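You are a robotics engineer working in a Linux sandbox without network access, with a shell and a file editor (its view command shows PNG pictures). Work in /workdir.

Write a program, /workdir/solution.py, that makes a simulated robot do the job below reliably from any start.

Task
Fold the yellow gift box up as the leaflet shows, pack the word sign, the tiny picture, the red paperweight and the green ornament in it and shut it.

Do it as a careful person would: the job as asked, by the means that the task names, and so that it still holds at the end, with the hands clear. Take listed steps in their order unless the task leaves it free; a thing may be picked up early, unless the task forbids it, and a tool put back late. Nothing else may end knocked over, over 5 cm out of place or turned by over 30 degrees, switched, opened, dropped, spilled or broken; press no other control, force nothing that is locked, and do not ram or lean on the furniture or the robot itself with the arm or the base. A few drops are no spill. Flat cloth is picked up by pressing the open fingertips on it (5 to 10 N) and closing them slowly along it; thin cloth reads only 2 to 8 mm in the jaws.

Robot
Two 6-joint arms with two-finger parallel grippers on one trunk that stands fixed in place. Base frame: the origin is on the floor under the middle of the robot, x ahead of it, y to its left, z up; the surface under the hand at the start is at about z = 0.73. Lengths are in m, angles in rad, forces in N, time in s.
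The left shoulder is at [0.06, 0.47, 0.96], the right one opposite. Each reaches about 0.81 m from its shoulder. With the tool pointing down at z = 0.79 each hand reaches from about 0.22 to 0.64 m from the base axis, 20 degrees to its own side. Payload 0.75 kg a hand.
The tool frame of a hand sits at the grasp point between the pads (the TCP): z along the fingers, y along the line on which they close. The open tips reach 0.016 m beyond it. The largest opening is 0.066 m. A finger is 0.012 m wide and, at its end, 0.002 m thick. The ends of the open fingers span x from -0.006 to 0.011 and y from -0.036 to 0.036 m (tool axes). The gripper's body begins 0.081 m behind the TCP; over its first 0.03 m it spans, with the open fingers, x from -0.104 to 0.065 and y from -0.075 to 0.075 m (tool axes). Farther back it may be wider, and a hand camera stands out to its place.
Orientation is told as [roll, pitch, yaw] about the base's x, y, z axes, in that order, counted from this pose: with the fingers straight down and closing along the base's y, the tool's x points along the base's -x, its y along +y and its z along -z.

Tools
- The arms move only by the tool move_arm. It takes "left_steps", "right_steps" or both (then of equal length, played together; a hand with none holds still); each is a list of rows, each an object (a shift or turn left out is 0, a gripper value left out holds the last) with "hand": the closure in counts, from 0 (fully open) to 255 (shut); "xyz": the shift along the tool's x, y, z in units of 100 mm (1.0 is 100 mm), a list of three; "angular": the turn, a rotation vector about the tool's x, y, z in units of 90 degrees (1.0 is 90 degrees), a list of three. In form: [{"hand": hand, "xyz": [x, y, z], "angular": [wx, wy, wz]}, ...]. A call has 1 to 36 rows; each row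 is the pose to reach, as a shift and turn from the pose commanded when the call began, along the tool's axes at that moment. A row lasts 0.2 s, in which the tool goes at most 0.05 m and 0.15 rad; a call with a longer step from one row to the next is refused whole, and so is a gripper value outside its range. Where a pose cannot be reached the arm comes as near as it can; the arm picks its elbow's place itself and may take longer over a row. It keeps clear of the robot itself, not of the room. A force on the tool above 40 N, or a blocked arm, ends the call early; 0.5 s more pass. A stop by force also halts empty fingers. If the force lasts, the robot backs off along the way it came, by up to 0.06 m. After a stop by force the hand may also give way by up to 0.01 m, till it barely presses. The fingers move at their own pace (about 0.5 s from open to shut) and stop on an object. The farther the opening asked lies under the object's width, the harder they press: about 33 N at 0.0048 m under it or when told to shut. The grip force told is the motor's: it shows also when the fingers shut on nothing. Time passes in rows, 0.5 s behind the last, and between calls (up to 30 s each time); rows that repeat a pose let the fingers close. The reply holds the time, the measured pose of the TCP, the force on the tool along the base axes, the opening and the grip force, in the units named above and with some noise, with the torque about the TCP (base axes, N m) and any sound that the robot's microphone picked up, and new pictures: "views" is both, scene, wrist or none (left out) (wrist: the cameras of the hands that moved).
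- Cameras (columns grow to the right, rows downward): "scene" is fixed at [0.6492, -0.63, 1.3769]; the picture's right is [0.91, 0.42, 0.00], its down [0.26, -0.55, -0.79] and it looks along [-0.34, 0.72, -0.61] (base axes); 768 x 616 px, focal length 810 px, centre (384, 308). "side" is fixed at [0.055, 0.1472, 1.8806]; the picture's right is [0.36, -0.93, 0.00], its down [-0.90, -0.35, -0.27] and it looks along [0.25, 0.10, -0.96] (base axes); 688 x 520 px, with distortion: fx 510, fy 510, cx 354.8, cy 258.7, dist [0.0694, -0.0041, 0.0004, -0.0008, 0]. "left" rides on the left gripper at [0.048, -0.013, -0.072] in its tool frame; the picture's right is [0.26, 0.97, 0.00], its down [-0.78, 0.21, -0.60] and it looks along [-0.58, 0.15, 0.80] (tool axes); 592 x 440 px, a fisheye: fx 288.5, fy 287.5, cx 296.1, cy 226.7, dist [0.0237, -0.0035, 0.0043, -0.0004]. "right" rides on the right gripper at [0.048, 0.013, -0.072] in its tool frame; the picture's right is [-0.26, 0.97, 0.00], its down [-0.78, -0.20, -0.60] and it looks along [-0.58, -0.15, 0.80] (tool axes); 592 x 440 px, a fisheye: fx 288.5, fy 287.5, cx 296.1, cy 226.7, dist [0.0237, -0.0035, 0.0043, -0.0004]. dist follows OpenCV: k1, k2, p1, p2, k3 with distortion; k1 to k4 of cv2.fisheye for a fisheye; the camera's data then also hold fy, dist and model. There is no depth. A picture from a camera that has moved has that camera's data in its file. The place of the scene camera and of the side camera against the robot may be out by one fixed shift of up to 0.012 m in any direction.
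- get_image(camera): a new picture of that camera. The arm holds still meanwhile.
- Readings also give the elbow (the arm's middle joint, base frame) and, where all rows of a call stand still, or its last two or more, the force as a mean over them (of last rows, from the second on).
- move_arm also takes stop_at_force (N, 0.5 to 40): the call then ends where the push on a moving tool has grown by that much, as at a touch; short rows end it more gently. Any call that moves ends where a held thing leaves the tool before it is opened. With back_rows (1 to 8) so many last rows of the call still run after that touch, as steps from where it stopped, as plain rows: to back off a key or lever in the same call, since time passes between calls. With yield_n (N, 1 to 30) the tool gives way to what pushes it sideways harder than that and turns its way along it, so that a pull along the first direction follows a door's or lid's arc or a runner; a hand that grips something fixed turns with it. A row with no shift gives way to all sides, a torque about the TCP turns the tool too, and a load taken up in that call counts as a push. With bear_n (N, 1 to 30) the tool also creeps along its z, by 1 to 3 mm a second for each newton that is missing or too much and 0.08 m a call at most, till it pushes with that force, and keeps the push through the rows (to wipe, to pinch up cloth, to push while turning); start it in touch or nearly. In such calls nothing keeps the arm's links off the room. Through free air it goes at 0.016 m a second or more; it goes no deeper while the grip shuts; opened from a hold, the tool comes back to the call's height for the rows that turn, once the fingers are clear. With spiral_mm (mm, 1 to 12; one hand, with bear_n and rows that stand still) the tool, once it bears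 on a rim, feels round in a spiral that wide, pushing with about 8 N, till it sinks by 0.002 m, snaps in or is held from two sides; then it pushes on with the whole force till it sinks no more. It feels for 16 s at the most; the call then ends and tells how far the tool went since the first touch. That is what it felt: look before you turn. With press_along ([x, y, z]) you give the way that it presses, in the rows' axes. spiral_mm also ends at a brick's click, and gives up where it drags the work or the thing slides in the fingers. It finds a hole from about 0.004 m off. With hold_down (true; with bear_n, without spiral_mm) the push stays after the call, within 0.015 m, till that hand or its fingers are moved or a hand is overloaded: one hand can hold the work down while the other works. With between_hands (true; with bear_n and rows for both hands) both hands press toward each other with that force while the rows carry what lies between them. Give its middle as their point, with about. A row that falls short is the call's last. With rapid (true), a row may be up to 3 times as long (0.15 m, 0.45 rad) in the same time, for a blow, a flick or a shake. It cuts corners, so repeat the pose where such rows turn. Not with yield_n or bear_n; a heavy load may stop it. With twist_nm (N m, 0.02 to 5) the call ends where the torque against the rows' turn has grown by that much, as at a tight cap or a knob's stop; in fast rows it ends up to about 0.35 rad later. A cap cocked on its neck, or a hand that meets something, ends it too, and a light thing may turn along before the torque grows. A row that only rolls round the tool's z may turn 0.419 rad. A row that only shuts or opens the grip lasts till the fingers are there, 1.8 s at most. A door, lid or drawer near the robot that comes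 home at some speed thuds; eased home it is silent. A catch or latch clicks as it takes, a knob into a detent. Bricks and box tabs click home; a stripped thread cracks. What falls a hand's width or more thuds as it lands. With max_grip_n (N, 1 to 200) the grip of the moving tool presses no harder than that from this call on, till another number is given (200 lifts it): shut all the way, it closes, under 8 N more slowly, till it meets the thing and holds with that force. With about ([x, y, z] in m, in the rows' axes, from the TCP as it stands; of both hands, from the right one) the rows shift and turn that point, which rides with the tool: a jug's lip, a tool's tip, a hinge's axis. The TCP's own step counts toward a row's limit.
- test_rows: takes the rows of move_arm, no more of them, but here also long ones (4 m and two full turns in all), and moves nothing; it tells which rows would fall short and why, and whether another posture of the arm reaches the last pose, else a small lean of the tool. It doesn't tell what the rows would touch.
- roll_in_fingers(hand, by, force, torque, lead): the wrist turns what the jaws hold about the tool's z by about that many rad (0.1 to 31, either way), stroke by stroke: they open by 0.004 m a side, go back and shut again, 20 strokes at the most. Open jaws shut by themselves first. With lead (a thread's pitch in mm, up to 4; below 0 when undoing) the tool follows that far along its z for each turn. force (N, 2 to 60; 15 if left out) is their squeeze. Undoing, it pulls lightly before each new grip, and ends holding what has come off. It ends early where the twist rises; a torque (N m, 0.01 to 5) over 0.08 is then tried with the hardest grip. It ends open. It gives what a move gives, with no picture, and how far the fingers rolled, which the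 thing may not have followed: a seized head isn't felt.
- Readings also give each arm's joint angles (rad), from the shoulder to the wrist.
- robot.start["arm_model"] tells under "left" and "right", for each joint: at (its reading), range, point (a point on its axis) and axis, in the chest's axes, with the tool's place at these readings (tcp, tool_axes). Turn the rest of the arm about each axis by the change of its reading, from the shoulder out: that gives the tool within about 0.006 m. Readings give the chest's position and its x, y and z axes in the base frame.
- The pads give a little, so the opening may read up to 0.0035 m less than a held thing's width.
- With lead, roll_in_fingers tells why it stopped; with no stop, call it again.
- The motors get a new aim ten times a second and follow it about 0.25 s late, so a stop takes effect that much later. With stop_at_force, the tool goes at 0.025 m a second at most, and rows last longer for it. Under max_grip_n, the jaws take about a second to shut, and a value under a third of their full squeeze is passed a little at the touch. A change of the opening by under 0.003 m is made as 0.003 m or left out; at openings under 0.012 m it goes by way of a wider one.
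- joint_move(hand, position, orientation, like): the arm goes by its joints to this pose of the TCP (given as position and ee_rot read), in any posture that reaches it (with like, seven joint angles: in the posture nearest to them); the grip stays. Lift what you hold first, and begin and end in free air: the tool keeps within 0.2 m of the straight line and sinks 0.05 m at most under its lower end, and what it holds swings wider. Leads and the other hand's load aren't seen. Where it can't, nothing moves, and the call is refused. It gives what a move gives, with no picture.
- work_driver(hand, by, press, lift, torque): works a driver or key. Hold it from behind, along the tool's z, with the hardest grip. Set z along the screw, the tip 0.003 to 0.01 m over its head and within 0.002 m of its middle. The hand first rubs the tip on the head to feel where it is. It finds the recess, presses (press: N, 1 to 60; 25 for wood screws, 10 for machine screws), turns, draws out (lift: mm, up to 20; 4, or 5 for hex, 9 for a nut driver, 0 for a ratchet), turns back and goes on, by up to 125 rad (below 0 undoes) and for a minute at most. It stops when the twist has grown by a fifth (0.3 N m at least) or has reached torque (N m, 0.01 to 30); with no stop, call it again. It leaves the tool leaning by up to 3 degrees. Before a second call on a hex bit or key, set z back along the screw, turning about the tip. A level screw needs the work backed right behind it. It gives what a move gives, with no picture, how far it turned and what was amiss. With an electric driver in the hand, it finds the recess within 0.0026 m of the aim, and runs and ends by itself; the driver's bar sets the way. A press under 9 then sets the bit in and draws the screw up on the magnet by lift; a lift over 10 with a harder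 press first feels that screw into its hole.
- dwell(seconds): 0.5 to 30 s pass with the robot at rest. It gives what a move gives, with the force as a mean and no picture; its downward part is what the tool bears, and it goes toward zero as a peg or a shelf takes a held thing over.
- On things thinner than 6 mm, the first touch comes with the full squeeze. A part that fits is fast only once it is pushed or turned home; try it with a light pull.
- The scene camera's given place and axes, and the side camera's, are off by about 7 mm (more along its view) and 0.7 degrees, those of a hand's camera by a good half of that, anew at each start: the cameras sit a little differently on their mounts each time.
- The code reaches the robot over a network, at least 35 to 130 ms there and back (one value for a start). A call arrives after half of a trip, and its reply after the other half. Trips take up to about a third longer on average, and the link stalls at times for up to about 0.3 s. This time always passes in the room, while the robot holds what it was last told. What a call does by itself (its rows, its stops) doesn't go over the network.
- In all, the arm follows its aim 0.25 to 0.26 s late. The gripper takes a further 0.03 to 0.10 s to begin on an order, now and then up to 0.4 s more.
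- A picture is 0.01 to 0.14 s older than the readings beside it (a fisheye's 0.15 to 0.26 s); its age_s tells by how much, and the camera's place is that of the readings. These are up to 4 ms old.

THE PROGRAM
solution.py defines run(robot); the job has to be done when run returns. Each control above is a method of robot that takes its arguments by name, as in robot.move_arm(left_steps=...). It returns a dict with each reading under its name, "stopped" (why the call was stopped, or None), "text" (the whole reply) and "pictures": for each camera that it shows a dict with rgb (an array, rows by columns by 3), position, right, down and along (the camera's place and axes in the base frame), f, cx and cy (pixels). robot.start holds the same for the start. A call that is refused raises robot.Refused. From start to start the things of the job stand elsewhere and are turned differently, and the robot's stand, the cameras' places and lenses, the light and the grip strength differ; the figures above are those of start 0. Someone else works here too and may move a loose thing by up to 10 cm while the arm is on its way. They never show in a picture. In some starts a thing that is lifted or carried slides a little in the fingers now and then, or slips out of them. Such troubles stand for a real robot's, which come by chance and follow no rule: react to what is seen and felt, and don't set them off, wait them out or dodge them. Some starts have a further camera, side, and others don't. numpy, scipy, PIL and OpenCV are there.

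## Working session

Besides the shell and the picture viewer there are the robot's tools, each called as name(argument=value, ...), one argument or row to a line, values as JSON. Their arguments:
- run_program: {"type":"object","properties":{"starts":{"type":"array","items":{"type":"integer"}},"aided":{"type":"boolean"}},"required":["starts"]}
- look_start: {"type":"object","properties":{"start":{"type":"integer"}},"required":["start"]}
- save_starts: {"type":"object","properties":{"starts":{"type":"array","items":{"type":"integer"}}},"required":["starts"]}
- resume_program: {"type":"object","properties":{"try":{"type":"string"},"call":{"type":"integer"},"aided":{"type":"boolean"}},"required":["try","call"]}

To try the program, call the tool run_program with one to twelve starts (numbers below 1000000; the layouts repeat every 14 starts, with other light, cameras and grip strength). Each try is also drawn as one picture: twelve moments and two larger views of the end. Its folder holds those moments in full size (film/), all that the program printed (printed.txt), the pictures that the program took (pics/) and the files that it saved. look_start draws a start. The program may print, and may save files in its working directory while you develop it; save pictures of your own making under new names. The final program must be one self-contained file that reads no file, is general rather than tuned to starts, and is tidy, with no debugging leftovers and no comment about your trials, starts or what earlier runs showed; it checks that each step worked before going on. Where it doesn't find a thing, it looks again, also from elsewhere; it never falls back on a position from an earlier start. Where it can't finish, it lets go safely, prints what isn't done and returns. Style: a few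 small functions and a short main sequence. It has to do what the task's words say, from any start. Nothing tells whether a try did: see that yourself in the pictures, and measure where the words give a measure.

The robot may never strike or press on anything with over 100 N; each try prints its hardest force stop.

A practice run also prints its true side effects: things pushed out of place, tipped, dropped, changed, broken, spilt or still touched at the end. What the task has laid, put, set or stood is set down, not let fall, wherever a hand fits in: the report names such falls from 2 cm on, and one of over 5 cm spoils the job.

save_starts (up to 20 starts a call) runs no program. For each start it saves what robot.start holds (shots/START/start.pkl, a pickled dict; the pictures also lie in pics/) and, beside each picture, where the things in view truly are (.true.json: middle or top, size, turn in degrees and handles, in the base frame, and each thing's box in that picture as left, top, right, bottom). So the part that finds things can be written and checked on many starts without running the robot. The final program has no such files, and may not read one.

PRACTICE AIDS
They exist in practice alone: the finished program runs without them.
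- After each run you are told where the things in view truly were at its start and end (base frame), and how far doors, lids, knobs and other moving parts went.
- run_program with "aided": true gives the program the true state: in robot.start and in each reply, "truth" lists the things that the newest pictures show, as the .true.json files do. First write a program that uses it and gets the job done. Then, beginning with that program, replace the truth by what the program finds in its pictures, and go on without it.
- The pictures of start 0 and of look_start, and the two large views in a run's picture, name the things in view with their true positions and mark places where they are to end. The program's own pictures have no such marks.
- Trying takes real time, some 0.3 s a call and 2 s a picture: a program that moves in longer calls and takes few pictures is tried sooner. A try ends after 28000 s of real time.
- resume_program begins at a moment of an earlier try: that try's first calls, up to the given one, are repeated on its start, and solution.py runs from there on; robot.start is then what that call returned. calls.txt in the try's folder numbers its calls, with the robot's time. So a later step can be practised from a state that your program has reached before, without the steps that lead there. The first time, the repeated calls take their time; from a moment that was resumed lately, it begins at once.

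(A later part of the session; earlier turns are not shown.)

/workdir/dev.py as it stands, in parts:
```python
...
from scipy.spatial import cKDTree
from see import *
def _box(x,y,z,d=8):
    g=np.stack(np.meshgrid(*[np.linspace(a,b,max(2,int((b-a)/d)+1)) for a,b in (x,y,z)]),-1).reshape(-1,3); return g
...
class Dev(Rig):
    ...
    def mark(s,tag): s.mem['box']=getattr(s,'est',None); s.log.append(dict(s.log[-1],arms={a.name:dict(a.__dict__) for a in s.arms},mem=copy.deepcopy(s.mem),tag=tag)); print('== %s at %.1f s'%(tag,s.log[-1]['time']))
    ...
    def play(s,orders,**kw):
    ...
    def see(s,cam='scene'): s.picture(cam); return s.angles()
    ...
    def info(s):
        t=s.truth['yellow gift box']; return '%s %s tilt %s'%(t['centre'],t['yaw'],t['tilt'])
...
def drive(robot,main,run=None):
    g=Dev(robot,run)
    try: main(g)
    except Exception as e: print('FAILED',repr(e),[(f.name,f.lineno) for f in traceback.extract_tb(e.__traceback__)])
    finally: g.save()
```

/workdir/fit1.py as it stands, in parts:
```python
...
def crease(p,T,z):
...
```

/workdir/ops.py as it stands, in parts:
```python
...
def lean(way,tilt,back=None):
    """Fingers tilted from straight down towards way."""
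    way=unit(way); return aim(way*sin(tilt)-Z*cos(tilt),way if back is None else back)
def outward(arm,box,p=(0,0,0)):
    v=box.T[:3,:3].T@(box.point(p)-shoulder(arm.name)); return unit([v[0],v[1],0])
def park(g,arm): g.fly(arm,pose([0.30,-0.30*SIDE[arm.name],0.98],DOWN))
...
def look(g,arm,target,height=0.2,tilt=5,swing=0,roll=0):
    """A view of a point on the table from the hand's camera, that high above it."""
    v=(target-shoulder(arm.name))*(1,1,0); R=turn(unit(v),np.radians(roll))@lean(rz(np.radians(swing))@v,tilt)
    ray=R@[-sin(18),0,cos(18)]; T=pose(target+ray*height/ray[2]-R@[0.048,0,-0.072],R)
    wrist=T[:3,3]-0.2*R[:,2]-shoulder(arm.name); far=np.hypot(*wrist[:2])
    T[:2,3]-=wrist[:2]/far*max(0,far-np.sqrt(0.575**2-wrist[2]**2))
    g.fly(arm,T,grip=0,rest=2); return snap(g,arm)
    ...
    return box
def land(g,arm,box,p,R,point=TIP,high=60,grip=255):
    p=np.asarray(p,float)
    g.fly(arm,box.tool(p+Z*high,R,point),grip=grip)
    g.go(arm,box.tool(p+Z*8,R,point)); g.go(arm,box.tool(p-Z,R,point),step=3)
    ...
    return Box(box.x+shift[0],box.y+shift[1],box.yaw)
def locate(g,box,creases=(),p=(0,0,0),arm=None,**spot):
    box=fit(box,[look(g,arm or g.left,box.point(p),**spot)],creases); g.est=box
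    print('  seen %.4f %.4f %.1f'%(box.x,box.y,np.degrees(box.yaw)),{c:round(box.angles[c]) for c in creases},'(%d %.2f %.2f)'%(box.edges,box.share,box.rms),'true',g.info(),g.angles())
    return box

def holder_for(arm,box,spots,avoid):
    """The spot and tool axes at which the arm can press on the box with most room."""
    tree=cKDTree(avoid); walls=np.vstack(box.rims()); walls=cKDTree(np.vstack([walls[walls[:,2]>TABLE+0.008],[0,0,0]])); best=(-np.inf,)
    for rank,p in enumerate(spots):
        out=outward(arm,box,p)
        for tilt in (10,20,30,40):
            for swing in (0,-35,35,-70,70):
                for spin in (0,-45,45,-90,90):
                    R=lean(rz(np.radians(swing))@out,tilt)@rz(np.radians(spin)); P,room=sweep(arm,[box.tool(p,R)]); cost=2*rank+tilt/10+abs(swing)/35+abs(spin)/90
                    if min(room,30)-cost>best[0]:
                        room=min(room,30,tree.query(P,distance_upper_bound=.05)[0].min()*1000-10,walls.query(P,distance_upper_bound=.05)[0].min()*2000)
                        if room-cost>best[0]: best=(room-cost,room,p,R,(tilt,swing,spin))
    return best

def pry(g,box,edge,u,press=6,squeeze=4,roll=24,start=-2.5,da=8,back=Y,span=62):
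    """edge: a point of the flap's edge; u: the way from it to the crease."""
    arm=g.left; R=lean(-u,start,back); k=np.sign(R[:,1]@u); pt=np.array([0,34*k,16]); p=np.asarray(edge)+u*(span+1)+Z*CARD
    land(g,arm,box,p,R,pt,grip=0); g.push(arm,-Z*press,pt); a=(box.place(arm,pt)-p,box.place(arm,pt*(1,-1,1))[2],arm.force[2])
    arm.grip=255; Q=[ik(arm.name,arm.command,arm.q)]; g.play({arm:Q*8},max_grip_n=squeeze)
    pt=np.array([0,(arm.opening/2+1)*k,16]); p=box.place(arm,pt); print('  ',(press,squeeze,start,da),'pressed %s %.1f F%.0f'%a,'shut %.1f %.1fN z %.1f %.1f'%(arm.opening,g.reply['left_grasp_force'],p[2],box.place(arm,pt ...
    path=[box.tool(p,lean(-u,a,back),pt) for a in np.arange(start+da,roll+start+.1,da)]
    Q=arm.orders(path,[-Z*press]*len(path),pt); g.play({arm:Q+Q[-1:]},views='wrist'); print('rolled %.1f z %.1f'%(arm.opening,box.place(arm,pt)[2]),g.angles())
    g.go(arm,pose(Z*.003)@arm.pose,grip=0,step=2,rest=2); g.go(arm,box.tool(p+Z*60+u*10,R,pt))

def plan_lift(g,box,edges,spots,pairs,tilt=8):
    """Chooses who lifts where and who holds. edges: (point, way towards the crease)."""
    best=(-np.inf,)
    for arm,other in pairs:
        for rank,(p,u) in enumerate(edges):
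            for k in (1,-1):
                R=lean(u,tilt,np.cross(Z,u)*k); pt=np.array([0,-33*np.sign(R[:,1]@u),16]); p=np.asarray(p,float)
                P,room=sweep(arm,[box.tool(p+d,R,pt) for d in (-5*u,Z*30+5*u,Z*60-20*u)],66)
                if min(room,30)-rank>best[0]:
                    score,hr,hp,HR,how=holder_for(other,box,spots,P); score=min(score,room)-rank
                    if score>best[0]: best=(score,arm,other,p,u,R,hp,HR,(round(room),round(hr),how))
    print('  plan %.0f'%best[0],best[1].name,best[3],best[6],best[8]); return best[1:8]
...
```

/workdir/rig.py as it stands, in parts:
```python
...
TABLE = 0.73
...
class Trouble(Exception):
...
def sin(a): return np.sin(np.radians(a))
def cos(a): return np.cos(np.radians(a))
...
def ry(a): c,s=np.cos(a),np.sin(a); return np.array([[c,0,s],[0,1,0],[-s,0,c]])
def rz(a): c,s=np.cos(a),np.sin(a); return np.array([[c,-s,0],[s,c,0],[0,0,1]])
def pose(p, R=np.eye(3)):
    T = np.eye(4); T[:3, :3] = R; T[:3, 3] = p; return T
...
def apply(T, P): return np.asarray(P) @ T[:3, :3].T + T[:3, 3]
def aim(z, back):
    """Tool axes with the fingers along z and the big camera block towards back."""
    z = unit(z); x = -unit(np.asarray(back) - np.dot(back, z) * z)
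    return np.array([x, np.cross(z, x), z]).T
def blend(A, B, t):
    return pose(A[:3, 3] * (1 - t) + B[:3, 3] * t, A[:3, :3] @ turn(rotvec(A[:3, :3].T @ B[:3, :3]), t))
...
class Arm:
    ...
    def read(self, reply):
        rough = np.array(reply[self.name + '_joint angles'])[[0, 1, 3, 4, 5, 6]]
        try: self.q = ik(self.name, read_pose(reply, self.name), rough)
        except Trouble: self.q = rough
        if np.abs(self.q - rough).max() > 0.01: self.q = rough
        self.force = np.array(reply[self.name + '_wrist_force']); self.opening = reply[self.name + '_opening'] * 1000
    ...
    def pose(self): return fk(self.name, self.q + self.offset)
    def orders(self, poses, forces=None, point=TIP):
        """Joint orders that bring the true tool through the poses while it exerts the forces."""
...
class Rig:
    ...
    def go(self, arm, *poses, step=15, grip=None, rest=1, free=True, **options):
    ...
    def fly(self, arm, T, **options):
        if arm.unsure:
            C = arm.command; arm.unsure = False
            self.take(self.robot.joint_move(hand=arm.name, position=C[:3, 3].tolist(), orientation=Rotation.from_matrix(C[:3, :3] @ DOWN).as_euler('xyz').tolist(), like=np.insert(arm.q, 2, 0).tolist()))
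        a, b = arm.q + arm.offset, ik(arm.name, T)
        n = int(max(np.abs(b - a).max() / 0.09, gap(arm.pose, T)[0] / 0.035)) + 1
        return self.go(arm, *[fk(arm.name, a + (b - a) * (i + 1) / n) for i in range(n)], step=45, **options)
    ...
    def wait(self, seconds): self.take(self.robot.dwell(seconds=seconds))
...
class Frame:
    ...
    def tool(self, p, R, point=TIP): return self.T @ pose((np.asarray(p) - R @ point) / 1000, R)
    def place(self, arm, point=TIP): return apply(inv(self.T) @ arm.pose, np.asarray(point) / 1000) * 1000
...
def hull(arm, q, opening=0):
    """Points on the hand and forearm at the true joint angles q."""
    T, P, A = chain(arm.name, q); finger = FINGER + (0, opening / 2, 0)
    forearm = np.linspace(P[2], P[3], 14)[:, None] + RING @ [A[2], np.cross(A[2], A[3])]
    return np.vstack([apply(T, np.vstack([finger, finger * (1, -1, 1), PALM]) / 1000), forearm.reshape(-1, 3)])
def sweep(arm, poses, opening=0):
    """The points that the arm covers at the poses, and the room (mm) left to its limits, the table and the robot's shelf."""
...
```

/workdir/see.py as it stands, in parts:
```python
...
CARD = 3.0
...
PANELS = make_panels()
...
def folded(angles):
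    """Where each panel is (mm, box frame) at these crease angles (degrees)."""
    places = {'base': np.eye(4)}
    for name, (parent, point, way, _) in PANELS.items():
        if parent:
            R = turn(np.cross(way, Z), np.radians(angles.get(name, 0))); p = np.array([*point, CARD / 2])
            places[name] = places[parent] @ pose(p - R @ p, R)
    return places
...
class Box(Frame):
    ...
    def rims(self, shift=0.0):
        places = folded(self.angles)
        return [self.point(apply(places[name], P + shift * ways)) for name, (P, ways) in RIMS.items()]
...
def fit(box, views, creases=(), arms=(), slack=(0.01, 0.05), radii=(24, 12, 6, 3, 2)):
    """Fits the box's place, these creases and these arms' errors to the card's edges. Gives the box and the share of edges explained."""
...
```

View /workdir/pics/m.png

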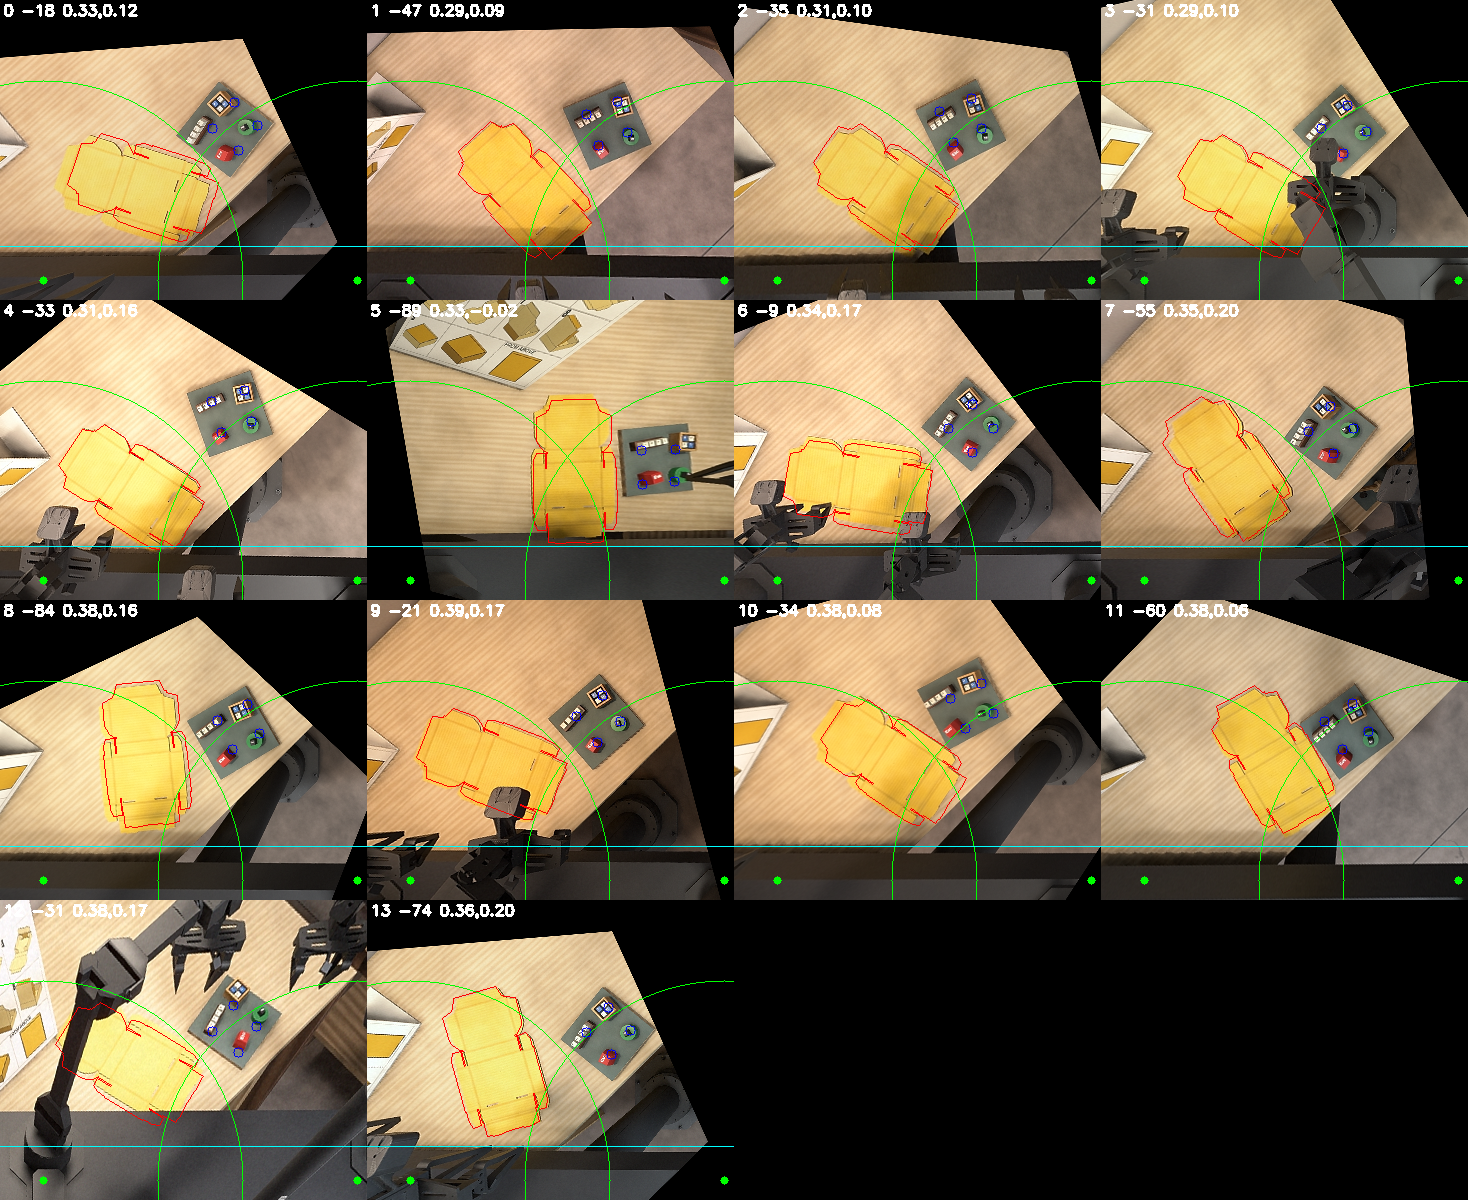

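```bash
cd /workdir
python - <<'E'
s=open('/workdir/ops.py').read()
s=s[:s.index('def land(')]+'''def locate(g,box,creases=(),p=(0,0,0),arm=None,**spot):
    box=fit(box,[look(g,arm or g.left,box.point(p),**spot)],creases); g.est=box
    print('  seen %.4f %.4f %.1f'%(box.x,box.y,np.degrees(box.yaw)),{c:round(box.angles[c]) for c in creases},'(%d %.2f)'%(box.edges,box.share),'true',g.info(),g.angles())
    return box
def toe(R, y=0.0):
    """The lowest point of a fingertip whose inner face is y from the middle."""
    return np.array([-6 * np.clip(R[2, 0] * 20, -1, 1), y - 2 * np.clip(R[2, 1] * 5, -1, 1) * (y == 0), 16])
def rise(g, arm, mm=70, **options):
    T = arm.pose; g.go(arm, T, rest=0, step=6); g.go(arm, pose(Z * mm / 1000) @ T, step=20, **options)
def descend(g, arm, T, grip, way=Z):
    """Flies to above the pose and comes down to 5 mm over it."""
    above = lambda mm: pose(way * mm / 1000) @ T
    g.fly(arm, above(75), grip=grip); g.go(arm, above(20)); g.go(arm, above(5), step=5)
def bear(g, arm, poses, forces, point, **options):
    Q = arm.orders(poses, forces, point); g.play({arm: Q + Q[-1:]}, **options)
def hold(g, arm, T, point, force=14):
    descend(g, arm, T, 255)
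    bear(g, arm, [pose(Z * h / 1000) @ T for h in (3, 1, 0, 0, 0, 0)], [-Z * force * t for t in (0, 0, 0.2, 0.5, 0.8, 1)], point)
def walls(box):
    P = np.vstack(box.rims()); return cKDTree(np.vstack([P[P[:, 2] > TABLE + 0.012], [0, 0, 0]]))
def distance(tree, P): return min(tree.query(P, distance_upper_bound=0.06)[0].min(), 0.06) * 1000
def holds(arm, box, spots):
    """Ways for the arm to press on one of the spots, the best first: (worth, pose, point of the finger, hull)."""
    found = []; tree = walls(box)
    for rank, p in enumerate(spots):
        for tilt, swing, spin in itertools.product((10, 25, 40), (0, -35, 35, -70, 70), (0, -45, 45, 90)):
            R = lean(rz(np.radians(swing)) @ outward(arm, box, p), tilt) @ rz(np.radians(spin))
            T = box.tool((*p, CARD), R, toe(R)); P, room = sweep(arm, [T, pose(Z * 0.075) @ T])
            if room > 3: found.append((min(room, 25, 2 * distance(tree, P)) - rank - tilt / 15 - abs(swing) / 70 - abs(spin) / 90, T, toe(R), P[:len(P) // 2], (p, tilt, swing, spin)))
    return sorted(found, key=lambda h: -h[0])
def plan(g, box, options, spots):
    """Picks an arm, one of the options (cost, what, poses, opening) for it, and a hold for the other arm, with most room."""
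    best = (0,)
    for arm, other in (g.arms, g.arms[::-1]):
        swept = [(min(room, 25) - cost, what, P) for cost, what, poses, opening in options for P, room in [sweep(arm, poses, opening)]]
        swept = sorted((s for s in swept if s[0] > best[0]), key=lambda s: -s[0])[:12]
        grips = holds(other, box, spots) if swept else []
        for worth, what, P in swept:
            tree = cKDTree(P)
            for value, T, point, H, how in grips:
                if min(worth, value) + (worth + value) / 10 <= best[0]: break
                score = min(worth, value, distance(tree, H) - 12) + (worth + value) / 10
                if score > best[0]: best = (score, arm, what, other, T, point, how)
    if len(best) == 1: raise Trouble('the hands cannot both reach the box')
    print('  plan %.0f'%best[0], best[1].name, best[2][-1], 'hold', best[6]); return best[1:6]
class Flap:
    """A flap that lies on the table, worked at one place along its crease."""
    def __init__(self, name, along, length=None):
        _, point, way, outline = PANELS[name]; self.inward = -way; self.along = np.abs(np.cross(Z, way))
        self.crease = np.array([*point, CARD / 2]) + self.along * along
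        self.length = length or ((np.array(outline) - point) @ way[:2]).max()
    def out(self, angle): return Z * sin(angle) - self.inward * cos(angle)
    def under(self, angle, radius): return self.crease + self.out(angle) * radius - self.out(angle + 90) * CARD / 2
    def axes(self, tilt, cant, flip): return lean(self.inward, tilt, self.along * flip) @ ry(np.radians(cant))
def lift_path(box, flap, R, top=32):
    point = toe(R, -23 * np.sign(R[:, 1] @ flap.inward)); angles = np.linspace(0, top, 5)
    return [box.tool(flap.under(a, flap.length), R, point) for a in angles], angles, point
def lift(g, arm, box, flap, R, force=12):
    """Raises a flat flap by its edge: the closing finger presses on the edge and takes it up by friction."""
    poses, angles, point = lift_path(box, flap, R); wide = point + (0, np.sign(point[1]) * 10, 0)
    start = box.tool(flap.under(0, flap.length + 4), R, wide); push = box.way(flap.inward) * force
    descend(g, arm, start, 0); bear(g, arm, [pose(Z * h / 1000) @ start for h in (3, 1, 0)], [-Z * f for f in (0, 1, 3)], wide)
    def where(t,a=0):
        p=box.place(arm,point*(1,arm.opening/46,1))-flap.under(a,flap.length); print(t,np.array([p@flap.inward,p[2]]).round(1),'%.0f'%arm.opening,end='; '); return p
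    where('  down'); arm.grip = 255
    bear(g, arm, [blend(start, poses[0], min(1, t)) for t in np.linspace(0.2, 1.4, 7)], [push * min(1, t) - Z * 5 for t in np.linspace(0.2, 1.4, 7)], point, max_grip_n=force)
    seat=where('seat')
    bear(g, arm, poses, [box.way(flap.out(a + 90) * min(2.5, a / 10) - flap.out(a) * force) for a in angles], point)
    top=where('top',angles[-1]); g.wait(3); g.see(arm.name); print(g.angles(),end=' ')
    arm.grip = 0; g.go(arm, pose(box.way(-flap.inward * 0.015)) @ poses[-1], step=8, max_grip_n=200); rise(g, arm, 50, views='wrist'); print('->',g.angles(),g.info())
    return abs((top-seat)@flap.inward)<5
def fold_path(box, flap, R, end, tilt, start=7):
    point = toe(R) * (1, -1, 1); slope = flap.out(90 - (tilt - 22)); poses = []; angles = np.r_[start, np.arange(15, end, 10), end]
    for a in angles:
        deep = min(10, 4 + a / 12)
        p = flap.under(a, flap.length) - slope * deep if a < 112 - tilt else flap.under(a, flap.length - deep)
        poses.append(box.tool(np.maximum(p, (-1e3, -1e3, 3.8)), R, point))
    return poses, angles, point
def fold(g, arm, box, flap, R, end, tilt, seconds):
    """Gets the shut fingers under a raised flap, pushes it over and holds it there so that the crease sets."""
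    poses, angles, point = fold_path(box, flap, R, end, tilt); start = pose(box.way(-flap.inward * 0.01)) @ poses[0]
    descend(g, arm, start, 255); g.go(arm, start, step=3)
    bear(g, arm, [blend(start, poses[0], 0.5)] + poses, [np.zeros(3)] + [box.way(flap.out(a + 90) * min(4, 1 + a / 25) + flap.inward * 2 * (a < 50)) for a in angles], point)
    print('  folded',(box.place(arm,point)-apply(inv(box.T)@poses[-1],point/1000)*1000).round(1),end=' '); g.wait(seconds); g.see(arm.name); print(g.angles(),end=' ')
    g.go(arm, pose(box.way(flap.out(end - 90) * 0.01 + Z * 0.004)) @ poses[-1], pose(box.way(Z * 0.05 - flap.inward * 0.03)) @ poses[-1], step=8, views='wrist'); print('->',g.angles(),g.info())
def raise_flap(g, box, name, places, spots, end, seconds=20, length=None, force=12):
    options = []
    for (rank, along), cant, flip in itertools.product(enumerate(places), (0, -20, 20, -35, 35), (1, -1)):
        flap = Flap(name, along, length); A = flap.axes(14, cant, flip); B = flap.axes(42, cant, flip)
        up = lift_path(box, flap, A)[0]; over = fold_path(box, flap, B, end, 42)[0]
        options.append((rank + abs(cant) / 15, (flap, A, B, (along, cant, flip)), [up[0], up[-1]] + over[::3] + over[-1:], 30))
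    arm, (flap, A, B, _), other, T, point = plan(g, box, options, spots)
    park(g, arm); hold(g, other, T, point)
    for _ in range(3):
        if lift(g, arm, box, flap, A, force): break
    fold(g, arm, box, flap, B, end, 42, seconds); park(g, arm); rise(g, other); park(g, other)
def carry(g, arm, box, goal, name, p):
    """Moves the box by a standing wall, pinched at p."""
    M = folded(box.angles)[name]; down = -M[:3, :3] @ PANELS[name][2]; along = np.cross(Z, PANELS[name][2]); best = (0,)
    for flip, cant in itertools.product((1, -1), (0, -20, 20)):
        R = aim(down, along * flip) @ ry(np.radians(cant)); A, B = (b.tool(apply(M, (*p, CARD / 2)), R) for b in (box, goal))
        room = min(30, sweep(arm, [blend(A, B, t) for t in np.linspace(0, 1, 7)], 40)[1]) - abs(cant) / 10
        if room > best[0]: best = (room, A, B)
    if len(best) == 1: raise Trouble('the box cannot be moved there')
    _, A, B = best; descend(g, arm, A, 110); g.go(arm, A, step=3); g.go(arm, A, grip=255, rest=3)
    g.go(arm, pose(Z * 0.002) @ A, pose(Z * 0.002) @ B, B, step=10); g.go(arm, B, grip=110, rest=2); rise(g, arm, 60)
    return Box(goal.x, goal.y, goal.yaw, box.angles)
'''
s=s.replace("from see import *","from see import *\nimport itertools")
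open('/workdir/ops.py','w').write(s)
E
cat > solution.py <<'E'
import sys; sys.path.insert(0,'/workdir')
from dev import *; from ops import *
def run(robot): drive(robot,main,'016_start1')
def main(g):
    box=g.est; park(g,g.left); box=locate(g,box)
    for s in (-1,1):
        raise_flap(g,box,('side',s),(-20,0,-40,20),[(0,-30),(-25*s,-30),(0,-50),(0,0),(-25*s,0)],132)
        box.angles['side',s]=80; box=locate(g,box,[('side',s)])
        if s<0: box=carry(g,g.left,box,Box(.35,.145,np.radians(-45)),('side',-1),(-105,0)); box=locate(g,box,[('side',s)])
        g.mark('side')
E
```

```text
(no output)
```

resume_program(
  try="runs/016_start1",
  call=36,
  aided=true,
)

```text
start 1: the program ran to its end; ended at 108 s after 3 calls; force stops 0; side effects: none; picture: runs/024_start1/film.png
truly, at the start (base frame, m): yellow gift box middle [0.292, 0.093, 0.731], turned -47.0 degrees; word sign middle [0.559, -0.056, 0.75], turned -60.0 degrees; yellow gift box inside top [0.293, 0.094, 0.733], turned -47.0 degrees; tiny picture middle [0.596, -0.151, 0.748], turned -74.0 degrees; red paperweight middle [0.466, -0.092, 0.751], turned -52.0 degrees; green ornament middle [0.504, -0.179, 0.75], turned -86.0 degrees; yellow gift box back wall middle [0.358, 0.154, 0.731], turned to -0.0 degrees (shut 90.0, open 0.0); yellow gift box right back ear middle [0.429, 0.076, 0.731], turned to 0.0 degrees (shut 90.0, open 0.0); yellow gift box right side middle [0.363, 0.015, 0.731], turned to 0.0 degrees (shut 90.0, open 0.0); yellow gift box left back ear middle [0.287, 0.231, 0.731], turned to 0.0 degrees (shut 90.0, open 0.0); yellow gift box lid middle [0.421, 0.211, 0.731], turned to -0.0 degrees (shut 90.0, open 0.0); yellow gift box left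 side middle [0.221, 0.17, 0.731], turned to 0.0 degrees (shut 90.0, open 0.0); yellow gift box right front ear middle [0.296, -0.046, 0.731], turned to 0.0 degrees (shut 90.0, open 0.0); yellow gift box front wall middle [0.225, 0.032, 0.731], turned to -0.0 degrees (shut 90.0, open 0.0); yellow gift box right lid wing middle [0.488, 0.143, 0.731], turned to 0.0 degrees (shut 90.0, open 0.0); yellow gift box left lid wing middle [0.358, 0.283, 0.731], turned to 0.0 degrees (shut 90.0, open 0.0)
truly, at the end (base frame, m): yellow gift box middle [0.324, 0.127, 0.731], turned -48.0 degrees; word sign middle [0.559, -0.056, 0.75], turned -60.0 degrees; yellow gift box inside top [0.326, 0.128, 0.733], turned -48.0 degrees; tiny picture middle [0.596, -0.151, 0.748], turned -74.0 degrees; red paperweight middle [0.466, -0.092, 0.751], turned -52.0 degrees; green ornament middle [0.504, -0.179, 0.75], turned -86.0 degrees; yellow gift box left side middle [0.254, 0.205, 0.732], turned to 0.1 degrees (shut 90.0, open 0.0); yellow gift box back wall middle [0.392, 0.187, 0.732], turned to 0.0 degrees (shut 90.0, open 0.0); yellow gift box front wall middle [0.257, 0.067, 0.732], turned to 0.0 degrees (shut 90.0, open 0.0); yellow gift box left back ear middle [0.322, 0.265, 0.732], turned to 0.1 degrees (shut 90.0, open 0.0); yellow gift box left front ear middle [0.186, 0.144, 0.732], turned to 0.0 degrees (shut 90.0, open 0.0); yellow gift box wall top middle [0.24, 0.052, 0.732], turned to -0.0 degrees (shut 90.0, open 0.0); yellow gift box right side middle [0.394, 0.048, 0.732], turned to 0.1 degrees (shut 90.0, open 0.0); yellow gift box inner wall middle [0.223, 0.037, 0.732], turned to -0.0 degrees (shut 90.0, open 0.0); yellow gift box right back ear middle [0.461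, 0.108, 0.732], turned to 0.1 degrees (shut 90.0, open 0.0); yellow gift box right front ear middle [0.326, -0.012, 0.732], turned to 0.0 degrees (shut 90.0, open 0.0)
truly, parts that move: yellow gift box back wall turns from 90 (shut) to 0 (open) degrees: -0 at the start, -0 to -0 on the way, 0 at the end; yellow gift box right back ear turns from 90 (shut) to 0 (open) degrees: 0 at the start, 0 to 0.1 on the way, 0.1 at the end; yellow gift box right side turns from 90 (shut) to 0 (open) degrees: 0 at the start, 0 to 0.1 on the way, 0.1 at the end; yellow gift box left back ear turns from 90 (shut) to 0 (open) degrees: 0 at the start, 0 to 0.1 on the way, 0.1 at the end; yellow gift box lid turns from 90 (shut) to 0 (open) degrees: -0 at the start, -0 to -0 on the way, -0 at the end; yellow gift box left side turns from 90 (shut) to 0 (open) degrees: 0 at the start, 0 to 0.1 on the way, 0.1 at the end; yellow gift box right front ear turns from 90 (shut) to 0 (open) degrees: 0 at the start, 0 to 0 on the way, 0 at the end; yellow gift box front wall turns from 90 (shut) to 0 (open) degrees: -0 at the start, -0 to -0 on the way, 0 at the end
restored 38 99.3 99.4 dragged
  seen 0.3294 0.1345 -47.4 {} (270 0.96) true [0.324, 0.127, 0.731] -48.0 tilt 0 
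FAILED Trouble('the hands cannot both reach the box') [('drive', 56), ('main', 7), ('raise_flap', 118), ('plan', 70)]
```

```bash
cd /workdir && cat > off.py <<'E'
import pickle,time
from ops import *
import ops
class G:
    def __init__(s):
        st=pickle.load(open('/workdir/shots/1/start.pkl','rb')); s.left,s.right=s.arms=[Arm(n,st) for n in SIDE]
def why(arm,poses,opening=0):
    try: Q=np.array([ik(arm.name,T) for T in poses])
    except Trouble: return 'reach'
    points=np.array([hull(arm,q,opening) for q in Q]); body=points[:,2*len(FINGER):].reshape(-1,3); points=points.reshape(-1,3)
    return 'lim %.2f q4 %.2f q2 %.2f jump %.2f shelf %.0f table %.0f'%(min((Q-LIMIT[:,0]).min(),(LIMIT[:,1]-Q).min()),Q[:,4].min(),Q[:,2].min(),np.abs(np.diff(Q,axis=0)).max(initial=0),np.maximum(points[:,0]-.175,points[:,2]-.85).min()*1e3,(body[:,2].min()-TABLE)*1e3)
g=G()
E
cat > t1.py <<'E'
from off import *
for box in (Box(.329,.134,np.radians(-47)),Box(.35,.145,np.radians(-45))):
  for s,arm in ((-1,g.left),(1,g.right),(1,g.left)):
    print(s,arm.name)
    for cant,flip in itertools.product((0,-25,25),(1,-1)):
        flap=Flap(('side',s),-20); A=flap.axes(14,cant,flip); B=flap.axes(42,cant,flip)
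        print('  ',cant,flip,why(arm,lift_path(box,flap,A)[0],46),' || ',why(arm,fold_path(box,flap,B,132,42)[0]))
E
python t1.py
```

```text
-1 left
   0 1 lim 0.72 q4 0.17 q2 2.36 jump 0.03 shelf -14 table 75  ||  lim 0.24 q4 0.58 q2 2.57 jump 0.03 shelf -51 table 19
   0 -1 lim 0.72 q4 0.17 q2 2.36 jump 0.03 shelf -17 table 75  ||  lim 0.24 q4 0.58 q2 2.57 jump 0.03 shelf -54 table 19
   -25 1 lim 0.19 q4 0.63 q2 2.24 jump 0.03 shelf -38 table 52  ||  lim 0.56 q4 0.76 q2 2.40 jump 0.04 shelf -74 table 8
   -25 -1 lim 0.19 q4 0.49 q2 2.36 jump 0.04 shelf 12 table 52  ||  lim 0.41 q4 0.74 q2 2.53 jump 0.03 shelf -31 table 8
   25 1 lim 0.73 q4 0.49 q2 2.36 jump 0.04 shelf 15 table 52  ||  lim 0.41 q4 0.74 q2 2.53 jump 0.03 shelf -29 table 7
   25 -1 lim 0.79 q4 0.63 q2 2.24 jump 0.03 shelf -65 table 52  ||  lim 0.56 q4 0.76 q2 2.40 jump 0.04 shelf -92 table 7
1 right
   0 1 lim 0.01 q4 1.34 q2 0.51 jump 0.01 shelf 109 table 75  ||  lim -0.03 q4 1.30 q2 0.62 jump 0.01 shelf 111 table 19
   0 -1 lim 0.01 q4 1.34 q2 0.51 jump 0.01 shelf 109 table 75  ||  lim -0.03 q4 1.30 q2 0.62 jump 0.01 shelf 111 table 19
   -25 1 lim 0.36 q4 0.48 q2 1.30 jump 0.01 shelf 115 table 52  ||  lim 0.29 q4 0.63 q2 1.34 jump 0.01 shelf 123 table 8
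   -25 -1 reach  ||  reach
   25 1 reach  ||  reach
   25 -1 lim 0.01 q4 0.48 q2 1.30 jump 0.01 shelf 82 table 52  ||  lim 0.29 q4 0.63 q2 1.34 jump 0.01 shelf 88 table 7
1 left
   0 1 lim 0.10 q4 1.53 q2 0.70 jump 0.03 shelf 124 table 75  ||  reach
   0 -1 lim 0.10 q4 1.53 q2 0.70 jump 0.03 shelf 121 table 75  ||  reach
   -25 1 lim -0.01 q4 1.66 q2 0.54 jump 0.04 shelf 90 table 52  ||  reach
   -25 -1 lim 0.10 q4 1.51 q2 0.77 jump 0.03 shelf 135 table 52  ||  reach
   25 1 lim 0.10 q4 1.51 q2 0.77 jump 0.03 shelf 135 table 52  ||  reach
   25 -1 lim -0.01 q4 1.66 q2 0.54 jump 0.04 shelf 82 table 52  ||  reach
-1 left
   0 1 lim 0.74 q4 0.18 q2 2.35 jump 0.02 shelf 3 table 75  ||  lim 0.20 q4 0.57 q2 2.56 jump 0.03 shelf -37 table 19
   0 -1 lim 0.74 q4 0.18 q2 2.35 jump 0.02 shelf -11 table 75  ||  lim 0.20 q4 0.57 q2 2.56 jump 0.03 shelf -50 table 19
   -25 1 lim 0.21 q4 0.63 q2 2.24 jump 0.03 shelf -24 table 52  ||  lim 0.56 q4 0.75 q2 2.40 jump 0.04 shelf -58 table 8
   -25 -1 lim 0.21 q4 0.50 q2 2.33 jump 0.04 shelf 19 table 52  ||  lim 0.43 q4 0.73 q2 2.51 jump 0.03 shelf -26 table 8
   25 1 lim 0.75 q4 0.50 q2 2.33 jump 0.04 shelf 31 table 52  ||  lim 0.43 q4 0.73 q2 2.51 jump 0.03 shelf -13 table 7
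   25 -1 lim 0.78 q4 0.63 q2 2.24 jump 0.03 shelf -50 table 52  ||  lim 0.56 q4 0.75 q2 2.40 jump 0.04 shelf -82 table 7
1 right
   0 1 reach  ||  reach
   0 -1 reach  ||  reach
   -25 1 lim 0.28 q4 0.58 q2 1.13 jump 0.01 shelf 124 table 52  ||  lim 0.19 q4 0.72 q2 1.13 jump 0.01 shelf 129 table 8
   -25 -1 reach  ||  reach
   25 1 reach  ||  reach
   25 -1 lim -0.04 q4 0.58 q2 1.13 jump 6.28 shelf 110 table 52  ||  lim 0.19 q4 0.72 q2 1.13 jump 0.01 shelf 116 table 7
1 left
   0 1 lim 0.07 q4 1.57 q2 0.63 jump 0.03 shelf 122 table 75  ||  reach
   0 -1 lim 0.07 q4 1.57 q2 0.63 jump 0.03 shelf 122 table 75  ||  reach
   -25 1 lim -0.05 q4 1.69 q2 0.46 jump 0.05 shelf 91 table 52  ||  reach
   -25 -1 lim 0.06 q4 1.54 q2 0.69 jump 0.03 shelf 132 table 52  ||  reach
   25 1 lim 0.06 q4 1.54 q2 0.69 jump 0.03 shelf 132 table 52  ||  reach
   25 -1 lim -0.05 q4 1.69 q2 0.46 jump 0.05 shelf 91 table 52  ||  reach
```

```bash
cd /workdir && python - <<'E'
s=open('/workdir/ops.py').read()
a=s.index('def fold_path'); b=s.index('def carry')
s=s[:a]+'''def fold_path(box, flap, R, end, start=7):
    point = toe(R, -16 * np.sign(R[:, 1] @ flap.inward)); poses = []; angles = np.r_[start, np.arange(15, end, 10), end]
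    for a in angles:
        deep = min(10, 4 + a / 12); p = flap.under(a, flap.length) - flap.out(max(a, 72)) * deep
        poses.append(box.tool(np.maximum(p, (-1e3, -1e3, 1.2)), R, point))
    return poses, angles, point
def fold(g, arm, box, flap, R, end, seconds):
    """Gets a finger under a raised flap, pushes it over and holds it there so that the crease sets."""
    poses, angles, point = fold_path(box, flap, R, end); start = pose(box.way(-flap.inward * 0.008)) @ poses[0]
    descend(g, arm, start, 131); g.go(arm, start, step=3)
    bear(g, arm, [blend(start, poses[0], 0.5)] + poses[:1] + poses, [np.zeros(3), box.way(flap.inward * 2)] + [box.way(flap.out(a + 90) * min(4, a / 20) + flap.inward * 4 * max(0, 1 - a / 70)) for a in angles], point)
    print('  folded',(box.place(arm,point)-apply(inv(box.T)@poses[-1],point/1000)*1000).round(1),arm.opening,end=' '); g.wait(seconds); g.see(arm.name); print(g.angles(),end=' ')
    back = pose(box.way(flap.out(80) * 25 - flap.out(end) * 25) / 1000) @ poses[-1]
    g.go(arm, back, pose(Z * 0.05) @ back, step=10, views='wrist'); print('->',g.angles(),g.info())
def plan_flap(g, box, name, places, spots, end, length=None):
    options = []
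    for (rank, (first, then)), cant, flip in itertools.product(enumerate(places), (0, -20, 20, -35, 35), (1, -1)):
        lifted, pushed = Flap(name, first, length), Flap(name, then, length); R = lifted.axes(14, cant, flip)
        up = lift_path(box, lifted, R)[0]; over = fold_path(box, pushed, R, end)[0]
        options.append((rank + abs(cant) / 15, (lifted, pushed, R, (first, then, cant, flip)), [up[0], up[-1]] + over[::4] + over[-1:], 45))
    return plan(g, box, options, spots)
def raise_flap(g, box, name, places, spots, end, seconds=20, length=None, force=12):
    arm, (lifted, pushed, R, _), other, T, point = plan_flap(g, box, name, places, spots, end, length)
    park(g, arm); hold(g, other, T, point)
    for _ in range(3):
        if lift(g, arm, box, lifted, R, force): break
    fold(g, arm, box, pushed, R, end, seconds); park(g, arm); rise(g, other); park(g, other)
'''+s[b:]
open('/workdir/ops.py','w').write(s)
E
cat > t1.py <<'E'
from off import *
import json,glob
B=[Box(.35,.145,np.radians(-45))]
for k in range(14):
    t=[t for t in json.load(open('shots/%d/pics/000_scene.true.json'%k))['things'] if t['name']=='yellow gift box'][0]; B.append(Box(*t['centre'][:2],np.radians(t['yaw'])))
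for k,box in enumerate(B):
  for s in (-1,1):
    t=time.time(); print(k-1,s,end='')
    try: plan_flap(g,box,('side',s),[(-10,10),(10,30),(-30,-30),(40,40)],[(0,-30),(-25*s,-30),(0,-50),(0,0),(-25*s,0)],132)
    except Trouble as e: print(' none')
print(time.time()-t)
E
python -c "
import json;d=json.load(open('/workdir/shots/0/pics/000_scene.true.json'));print(d.keys())"; python t1.py
```

```text
dict_keys(['time_s', 'things'])
-1 -1Traceback (most recent call last):
  File "/workdir/t1.py", line 9, in <module>
    try: plan_flap(g,box,('side',s),[(-10,10),(10,30),(-30,-30),(40,40)],[(0,-30),(-25*s,-30),(0,-50),(0,0),(-25*s,0)],132)
         ~~~~~~~~~^^^^^^^^^^^^^^^^^^^^^^^^^^^^^^^^^^^^^^^^^^^^^^^^^^^^^^^^^^^^^^^^^^^^^^^^^^^^^^^^^^^^^^^^^^^^^^^^^^^^^^^^^
  File "/workdir/ops.py", line 118, in plan_flap
    return plan(g, box, options, spots)
  File "/workdir/ops.py", line 63, in plan
    grips = holds(other, box, spots) if swept else []
            ~~~~~^^^^^^^^^^^^^^^^^^^
  File "/workdir/ops.py", line 53, in holds
    R = lean(rz(np.radians(swing)) @ outward(arm, box, p), tilt) @ rz(np.radians(spin))
                                     ~~~~~~~^^^^^^^^^^^^^
  File "/workdir/ops.py", line 7, in outward
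    v=box.T[:3,:3].T@(box.point(p)-shoulder(arm.name)); return unit([v[0],v[1],0])
                      ~~~~~~~~~^^^
  File "/workdir/rig.py", line 150, in point
    def point(self, p): return apply(self.T, np.asarray(p) / 1000)
                               ~~~~~^^^^^^^^^^^^^^^^^^^^^^^^^^^^^^
  File "/workdir/rig.py", line 29, in apply
    def apply(T, P): return np.asarray(P) @ T[:3, :3].T + T[:3, 3]
                            ~~~~~~~~~~~~~~^~~~~~~~~~~~~
ValueError: matmul: Input operand 1 has a mismatch in its core dimension 0, with gufunc signature (n?,k),(k,m?)->(n?,m?) (size 3 is different from 2)
```

```bash
cd /workdir && sed -i 's/@ outward(arm, box, p), tilt) @ rz(np.radians(spin))/@ outward(arm, box), tilt) @ rz(np.radians(spin))/' ops.py && python t1.py
```

```text
-1 -1  plan 26 left (-10, 10, 35, 1) hold ((0, -30), 40, 35, 0)
-1 1  plan 25 right (-30, -30, -20, 1) hold ((-25, -30), 40, -35, -45)
0 -1 none
0 1  plan 25 left (-10, 10, -35, -1) hold ((0, -50), 25, 0, -45)
1 -1  plan 24 left (40, 40, 35, 1) hold ((25, -30), 10, 0, 45)
1 1  plan 21 right (-30, -30, -20, 1) hold ((-25, 0), 40, -35, -45)
2 -1  plan 8 left (40, 40, 35, 1) hold ((0, -30), 10, 0, 45)
2 1  plan 22 right (-30, -30, -20, 1) hold ((-25, 0), 40, -35, 0)
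3 -1 none
3 1  plan 20 right (-30, -30, 20, -1) hold ((-25, 0), 40, -35, -45)
4 -1 none
4 1  plan 24 left (-10, 10, 35, 1) hold ((0, -50), 25, 0, 90)
5 -1  plan 26 left (-10, 10, -35, -1) hold ((0, -30), 40, 35, 0)
5 1  plan 26 right (-10, 10, -35, -1) hold ((0, -30), 40, -35, 0)
6 -1 none
6 1  plan 25 left (-10, 10, -35, -1) hold ((0, -50), 25, 0, -45)
7 -1  plan 26 left (-10, 10, 20, 1) hold ((25, -30), 40, 0, 0)
7 1  plan 14 left (-10, 10, -20, -1) hold ((0, -50), 40, 0, 0)
8 -1  plan 26 left (-10, 10, 35, 1) hold ((0, -30), 40, 0, 0)
8 1  plan 24 right (-10, 10, -35, 1) hold ((-25, -30), 40, -70, -45)
9 -1  plan 24 left (-10, 10, 35, 1) hold ((0, -30), 40, 0, 90)
9 1  plan 22 left (10, 30, -20, -1) hold ((-25, -30), 40, 0, 0)
10 -1  plan 26 left (-10, 10, -35, -1) hold ((0, -30), 40, 35, 0)
10 1  plan 25 right (-30, -30, 35, -1) hold ((-25, -30), 40, -35, 0)
11 -1  plan 26 left (-10, 10, -35, -1) hold ((0, -30), 40, -35, 0)
11 1  plan 25 right (-30, -30, -20, 1) hold ((-25, -30), 40, -35, -45)
12 -1  plan 23 left (-10, 10, 35, 1) hold ((0, -50), 40, 35, -45)
12 1  plan 16 right (-30, -30, -35, 1) hold ((-25, -30), 40, -35, 0)
13 -1  plan 19 left (-10, 10, 20, 1) hold ((25, -30), 40, 0, 90)
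13 1  plan 23 right (-30, -30, -35, 1) hold ((-25, -30), 40, -70, -45)
0.6480503082275391
```

```bash
cd /workdir && sed -i "s/raise_flap(g,box,('side',s),(-20,0,-40,20),/raise_flap(g,box,('side',s),[(-10,10),(10,30),(-30,-30),(40,40)],/" solution.py && python - <<'E'
s=open('/workdir/ops.py').read()
s=s.replace("for flip, cant in itertools.product((1, -1), (0, -20, 20)):\n        R = aim(down","for flip, cant in itertools.product((1, -1), (0, -20, 20, -35, 35)):\n        R = aim(down")
open('/workdir/ops.py','w').write(s)
E
```

```text
(no output)
```

resume_program(
  try="runs/016_start1",
  call=36,
  aided=true,
)

```text
start 1: the program ran to its end; ended at 393 s after 118 calls; force stops 0; side effects: none; picture: runs/025_start1/film.png
truly, at the start (base frame, m): yellow gift box middle [0.292, 0.093, 0.731], turned -47.0 degrees; word sign middle [0.559, -0.056, 0.75], turned -60.0 degrees; yellow gift box inside top [0.293, 0.094, 0.733], turned -47.0 degrees; tiny picture middle [0.596, -0.151, 0.748], turned -74.0 degrees; red paperweight middle [0.466, -0.092, 0.751], turned -52.0 degrees; green ornament middle [0.504, -0.179, 0.75], turned -86.0 degrees; yellow gift box back wall middle [0.358, 0.154, 0.731], turned to -0.0 degrees (shut 90.0, open 0.0); yellow gift box right back ear middle [0.429, 0.076, 0.731], turned to 0.0 degrees (shut 90.0, open 0.0); yellow gift box right side middle [0.363, 0.015, 0.731], turned to 0.0 degrees (shut 90.0, open 0.0); yellow gift box left back ear middle [0.287, 0.231, 0.731], turned to 0.0 degrees (shut 90.0, open 0.0); yellow gift box lid middle [0.421, 0.211, 0.731], turned to -0.0 degrees (shut 90.0, open 0.0); yellow gift box left side middle [0.221, 0.17, 0.731], turned to 0.0 degrees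 (shut 90.0, open 0.0); yellow gift box right front ear middle [0.296, -0.046, 0.731], turned to 0.0 degrees (shut 90.0, open 0.0); yellow gift box front wall middle [0.225, 0.032, 0.731], turned to -0.0 degrees (shut 90.0, open 0.0); yellow gift box right lid wing middle [0.488, 0.143, 0.731], turned to 0.0 degrees (shut 90.0, open 0.0); yellow gift box left lid wing middle [0.358, 0.283, 0.731], turned to 0.0 degrees (shut 90.0, open 0.0)
truly, at the end (base frame, m): yellow gift box middle [0.265, 0.064, 0.732], turned -80.0 degrees; word sign middle [0.559, -0.056, 0.75], turned -60.0 degrees; yellow gift box inside top [0.267, 0.065, 0.733], turned -80.0 degrees; tiny picture middle [0.596, -0.151, 0.748], turned -74.0 degrees; red paperweight middle [0.466, -0.092, 0.751], turned -52.0 degrees; green ornament middle [0.504, -0.179, 0.75], turned -86.0 degrees; yellow gift box left back ear middle [0.335, 0.183, 0.732], turned to 0.3 degrees (shut 90.0, open 0.0); yellow gift box back wall middle [0.354, 0.08, 0.732], turned to -0.1 degrees (shut 90.0, open 0.0); yellow gift box left lid wing middle [0.424, 0.189, 0.732], turned to 1.2 degrees (shut 90.0, open 0.0); yellow gift box lid middle [0.438, 0.095, 0.732], turned to 0.3 degrees (shut 90.0, open 0.0); yellow gift box left side middle [0.247, 0.168, 0.732], turned to 0.2 degrees (shut 90.0, open 0.0); yellow gift box lid flap middle [0.517, 0.109, 0.732], turned to 0.0 degrees (shut 90.0, open 0.0); yellow gift box right back ear middle [0.372, -0.023, 0.732], turned to 0.2 degrees (shut 90.0, open 0.0); yellow gift box right lid wing middle [0.457, 0.001, 0.732], turned to 0.5 degrees (shut 90.0, open 0.0); yellow gift box left front ear middle [0.157, 0.152, 0.732], turned to 1.2 degrees (shut 90.0, open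 0.0); yellow gift box right side middle [0.283, -0.039, 0.732], turned to 0.4 degrees (shut 90.0, open 0.0)
truly, parts that move: yellow gift box back wall turns from 90 (shut) to 0 (open) degrees: -0 at the start, -0.8 to -0 on the way, -0.1 at the end; yellow gift box right back ear turns from 90 (shut) to 0 (open) degrees: 0 at the start, 0 to 0.3 on the way, 0.2 at the end; yellow gift box right side turns from 90 (shut) to 0 (open) degrees: 0 at the start, 0 to 0.4 on the way, 0.4 at the end; yellow gift box left back ear turns from 90 (shut) to 0 (open) degrees: 0 at the start, 0 to 0.7 on the way, 0.3 at the end; yellow gift box lid turns from 90 (shut) to 0 (open) degrees: -0 at the start, -0.2 to 0.8 on the way, 0.3 at the end; yellow gift box left side turns from 90 (shut) to 0 (open) degrees: 0 at the start, -2 to 0.8 on the way, 0.2 at the end; yellow gift box right front ear turns from 90 (shut) to 0 (open) degrees: 0 at the start, 0 to 0.8 on the way, 0.8 at the end; yellow gift box front wall turns from 90 (shut) to 0 (open) degrees: -0 at the start, -0 to 0.7 on the way, 0.4 at the end
restored 38 99.3 99.4 dragged
  seen 0.3293 0.1344 -47.4 {} (283 0.98) true [0.324, 0.127, 0.731] -48.0 tilt 0 
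  plan 26 left (-10, 10, 35, 1) hold ((0, -30), 40, 35, 0)
  down [-3.6 -1.2] 66; seat [ 2.9 -0.7] 41; top [37.3 12.4] 0; LS=1 -> LS=1 [0.328, 0.127, 0.731] -49.0 tilt 0
  down [-3.8 -1.5] 66; seat [ 3.9 -0.6] 40; top [31.   9.6] 11;  ->  [0.329, 0.127, 0.731] -49.0 tilt 0
  down [-3.5 -1.7] 66; seat [ 4.6 -0.4] 37; top [37.7 11.9] 0; LS=1 -> LS=1 [0.33, 0.126, 0.731] -49.0 tilt 0
  folded [ 1.5  1.9 -0.9] 31.6 LS=1 -> LS=1 [0.33, 0.127, 0.731] -49.0 tilt 0
  seen 0.3354 0.1347 -48.1 {('side', -1): 42} (259 0.89) true [0.33, 0.127, 0.731] -49.0 tilt 0 LS=1
  seen 0.3744 0.1351 -42.8 {('side', -1): 42} (14 0.30) true [0.265, 0.065, 0.732] -79.0 tilt 0 LFE=1
== side at 262.3 s
  plan 22 right (-30, -30, -20, 1) hold ((-25, 0), 25, -35, 45)
  down [-3.2  3.4] 66; seat [26.3  3.6] 24; top [87.5 -8.7] 0; LFE=1 LLW=1 LID=1    !! hands within 4 mm at 293s
-> LFE=1 LLW=1 LID=1 [0.265, 0.065, 0.732] -80.0 tilt 0
  down [-3.3  3.1] 66; seat [24.1  3.9] 27; top [85.3 -6.8] 0; LFE=1 LLW=1 LID=1    !! hands within 4 mm at 314s
-> LFE=1 LLW=1 LID=1 [0.265, 0.065, 0.732] -80.0 tilt 0
  down [-3.9  3.5] 66; seat [1.8 3.8] 33; top [83.8 -7.7] 0; LFE=1 LLW=1    !! hands within 4 mm at 335s
-> LFE=1 LLW=1 [0.265, 0.065, 0.732] -80.0 tilt 0
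  folded [-13.4  -5.   -7.9] 31.9 LFE=1 LLW=1 -> LFE=1 LLW=1 [0.265, 0.065, 0.732] -80.0 tilt 0
  seen 0.3888 0.1269 -43.4 {('side', 1): 71} (11 0.21) true [0.265, 0.064, 0.732] -80.0 tilt 0 LFE=1 LLW=1 RFE=1
== side at 393.3 s
```

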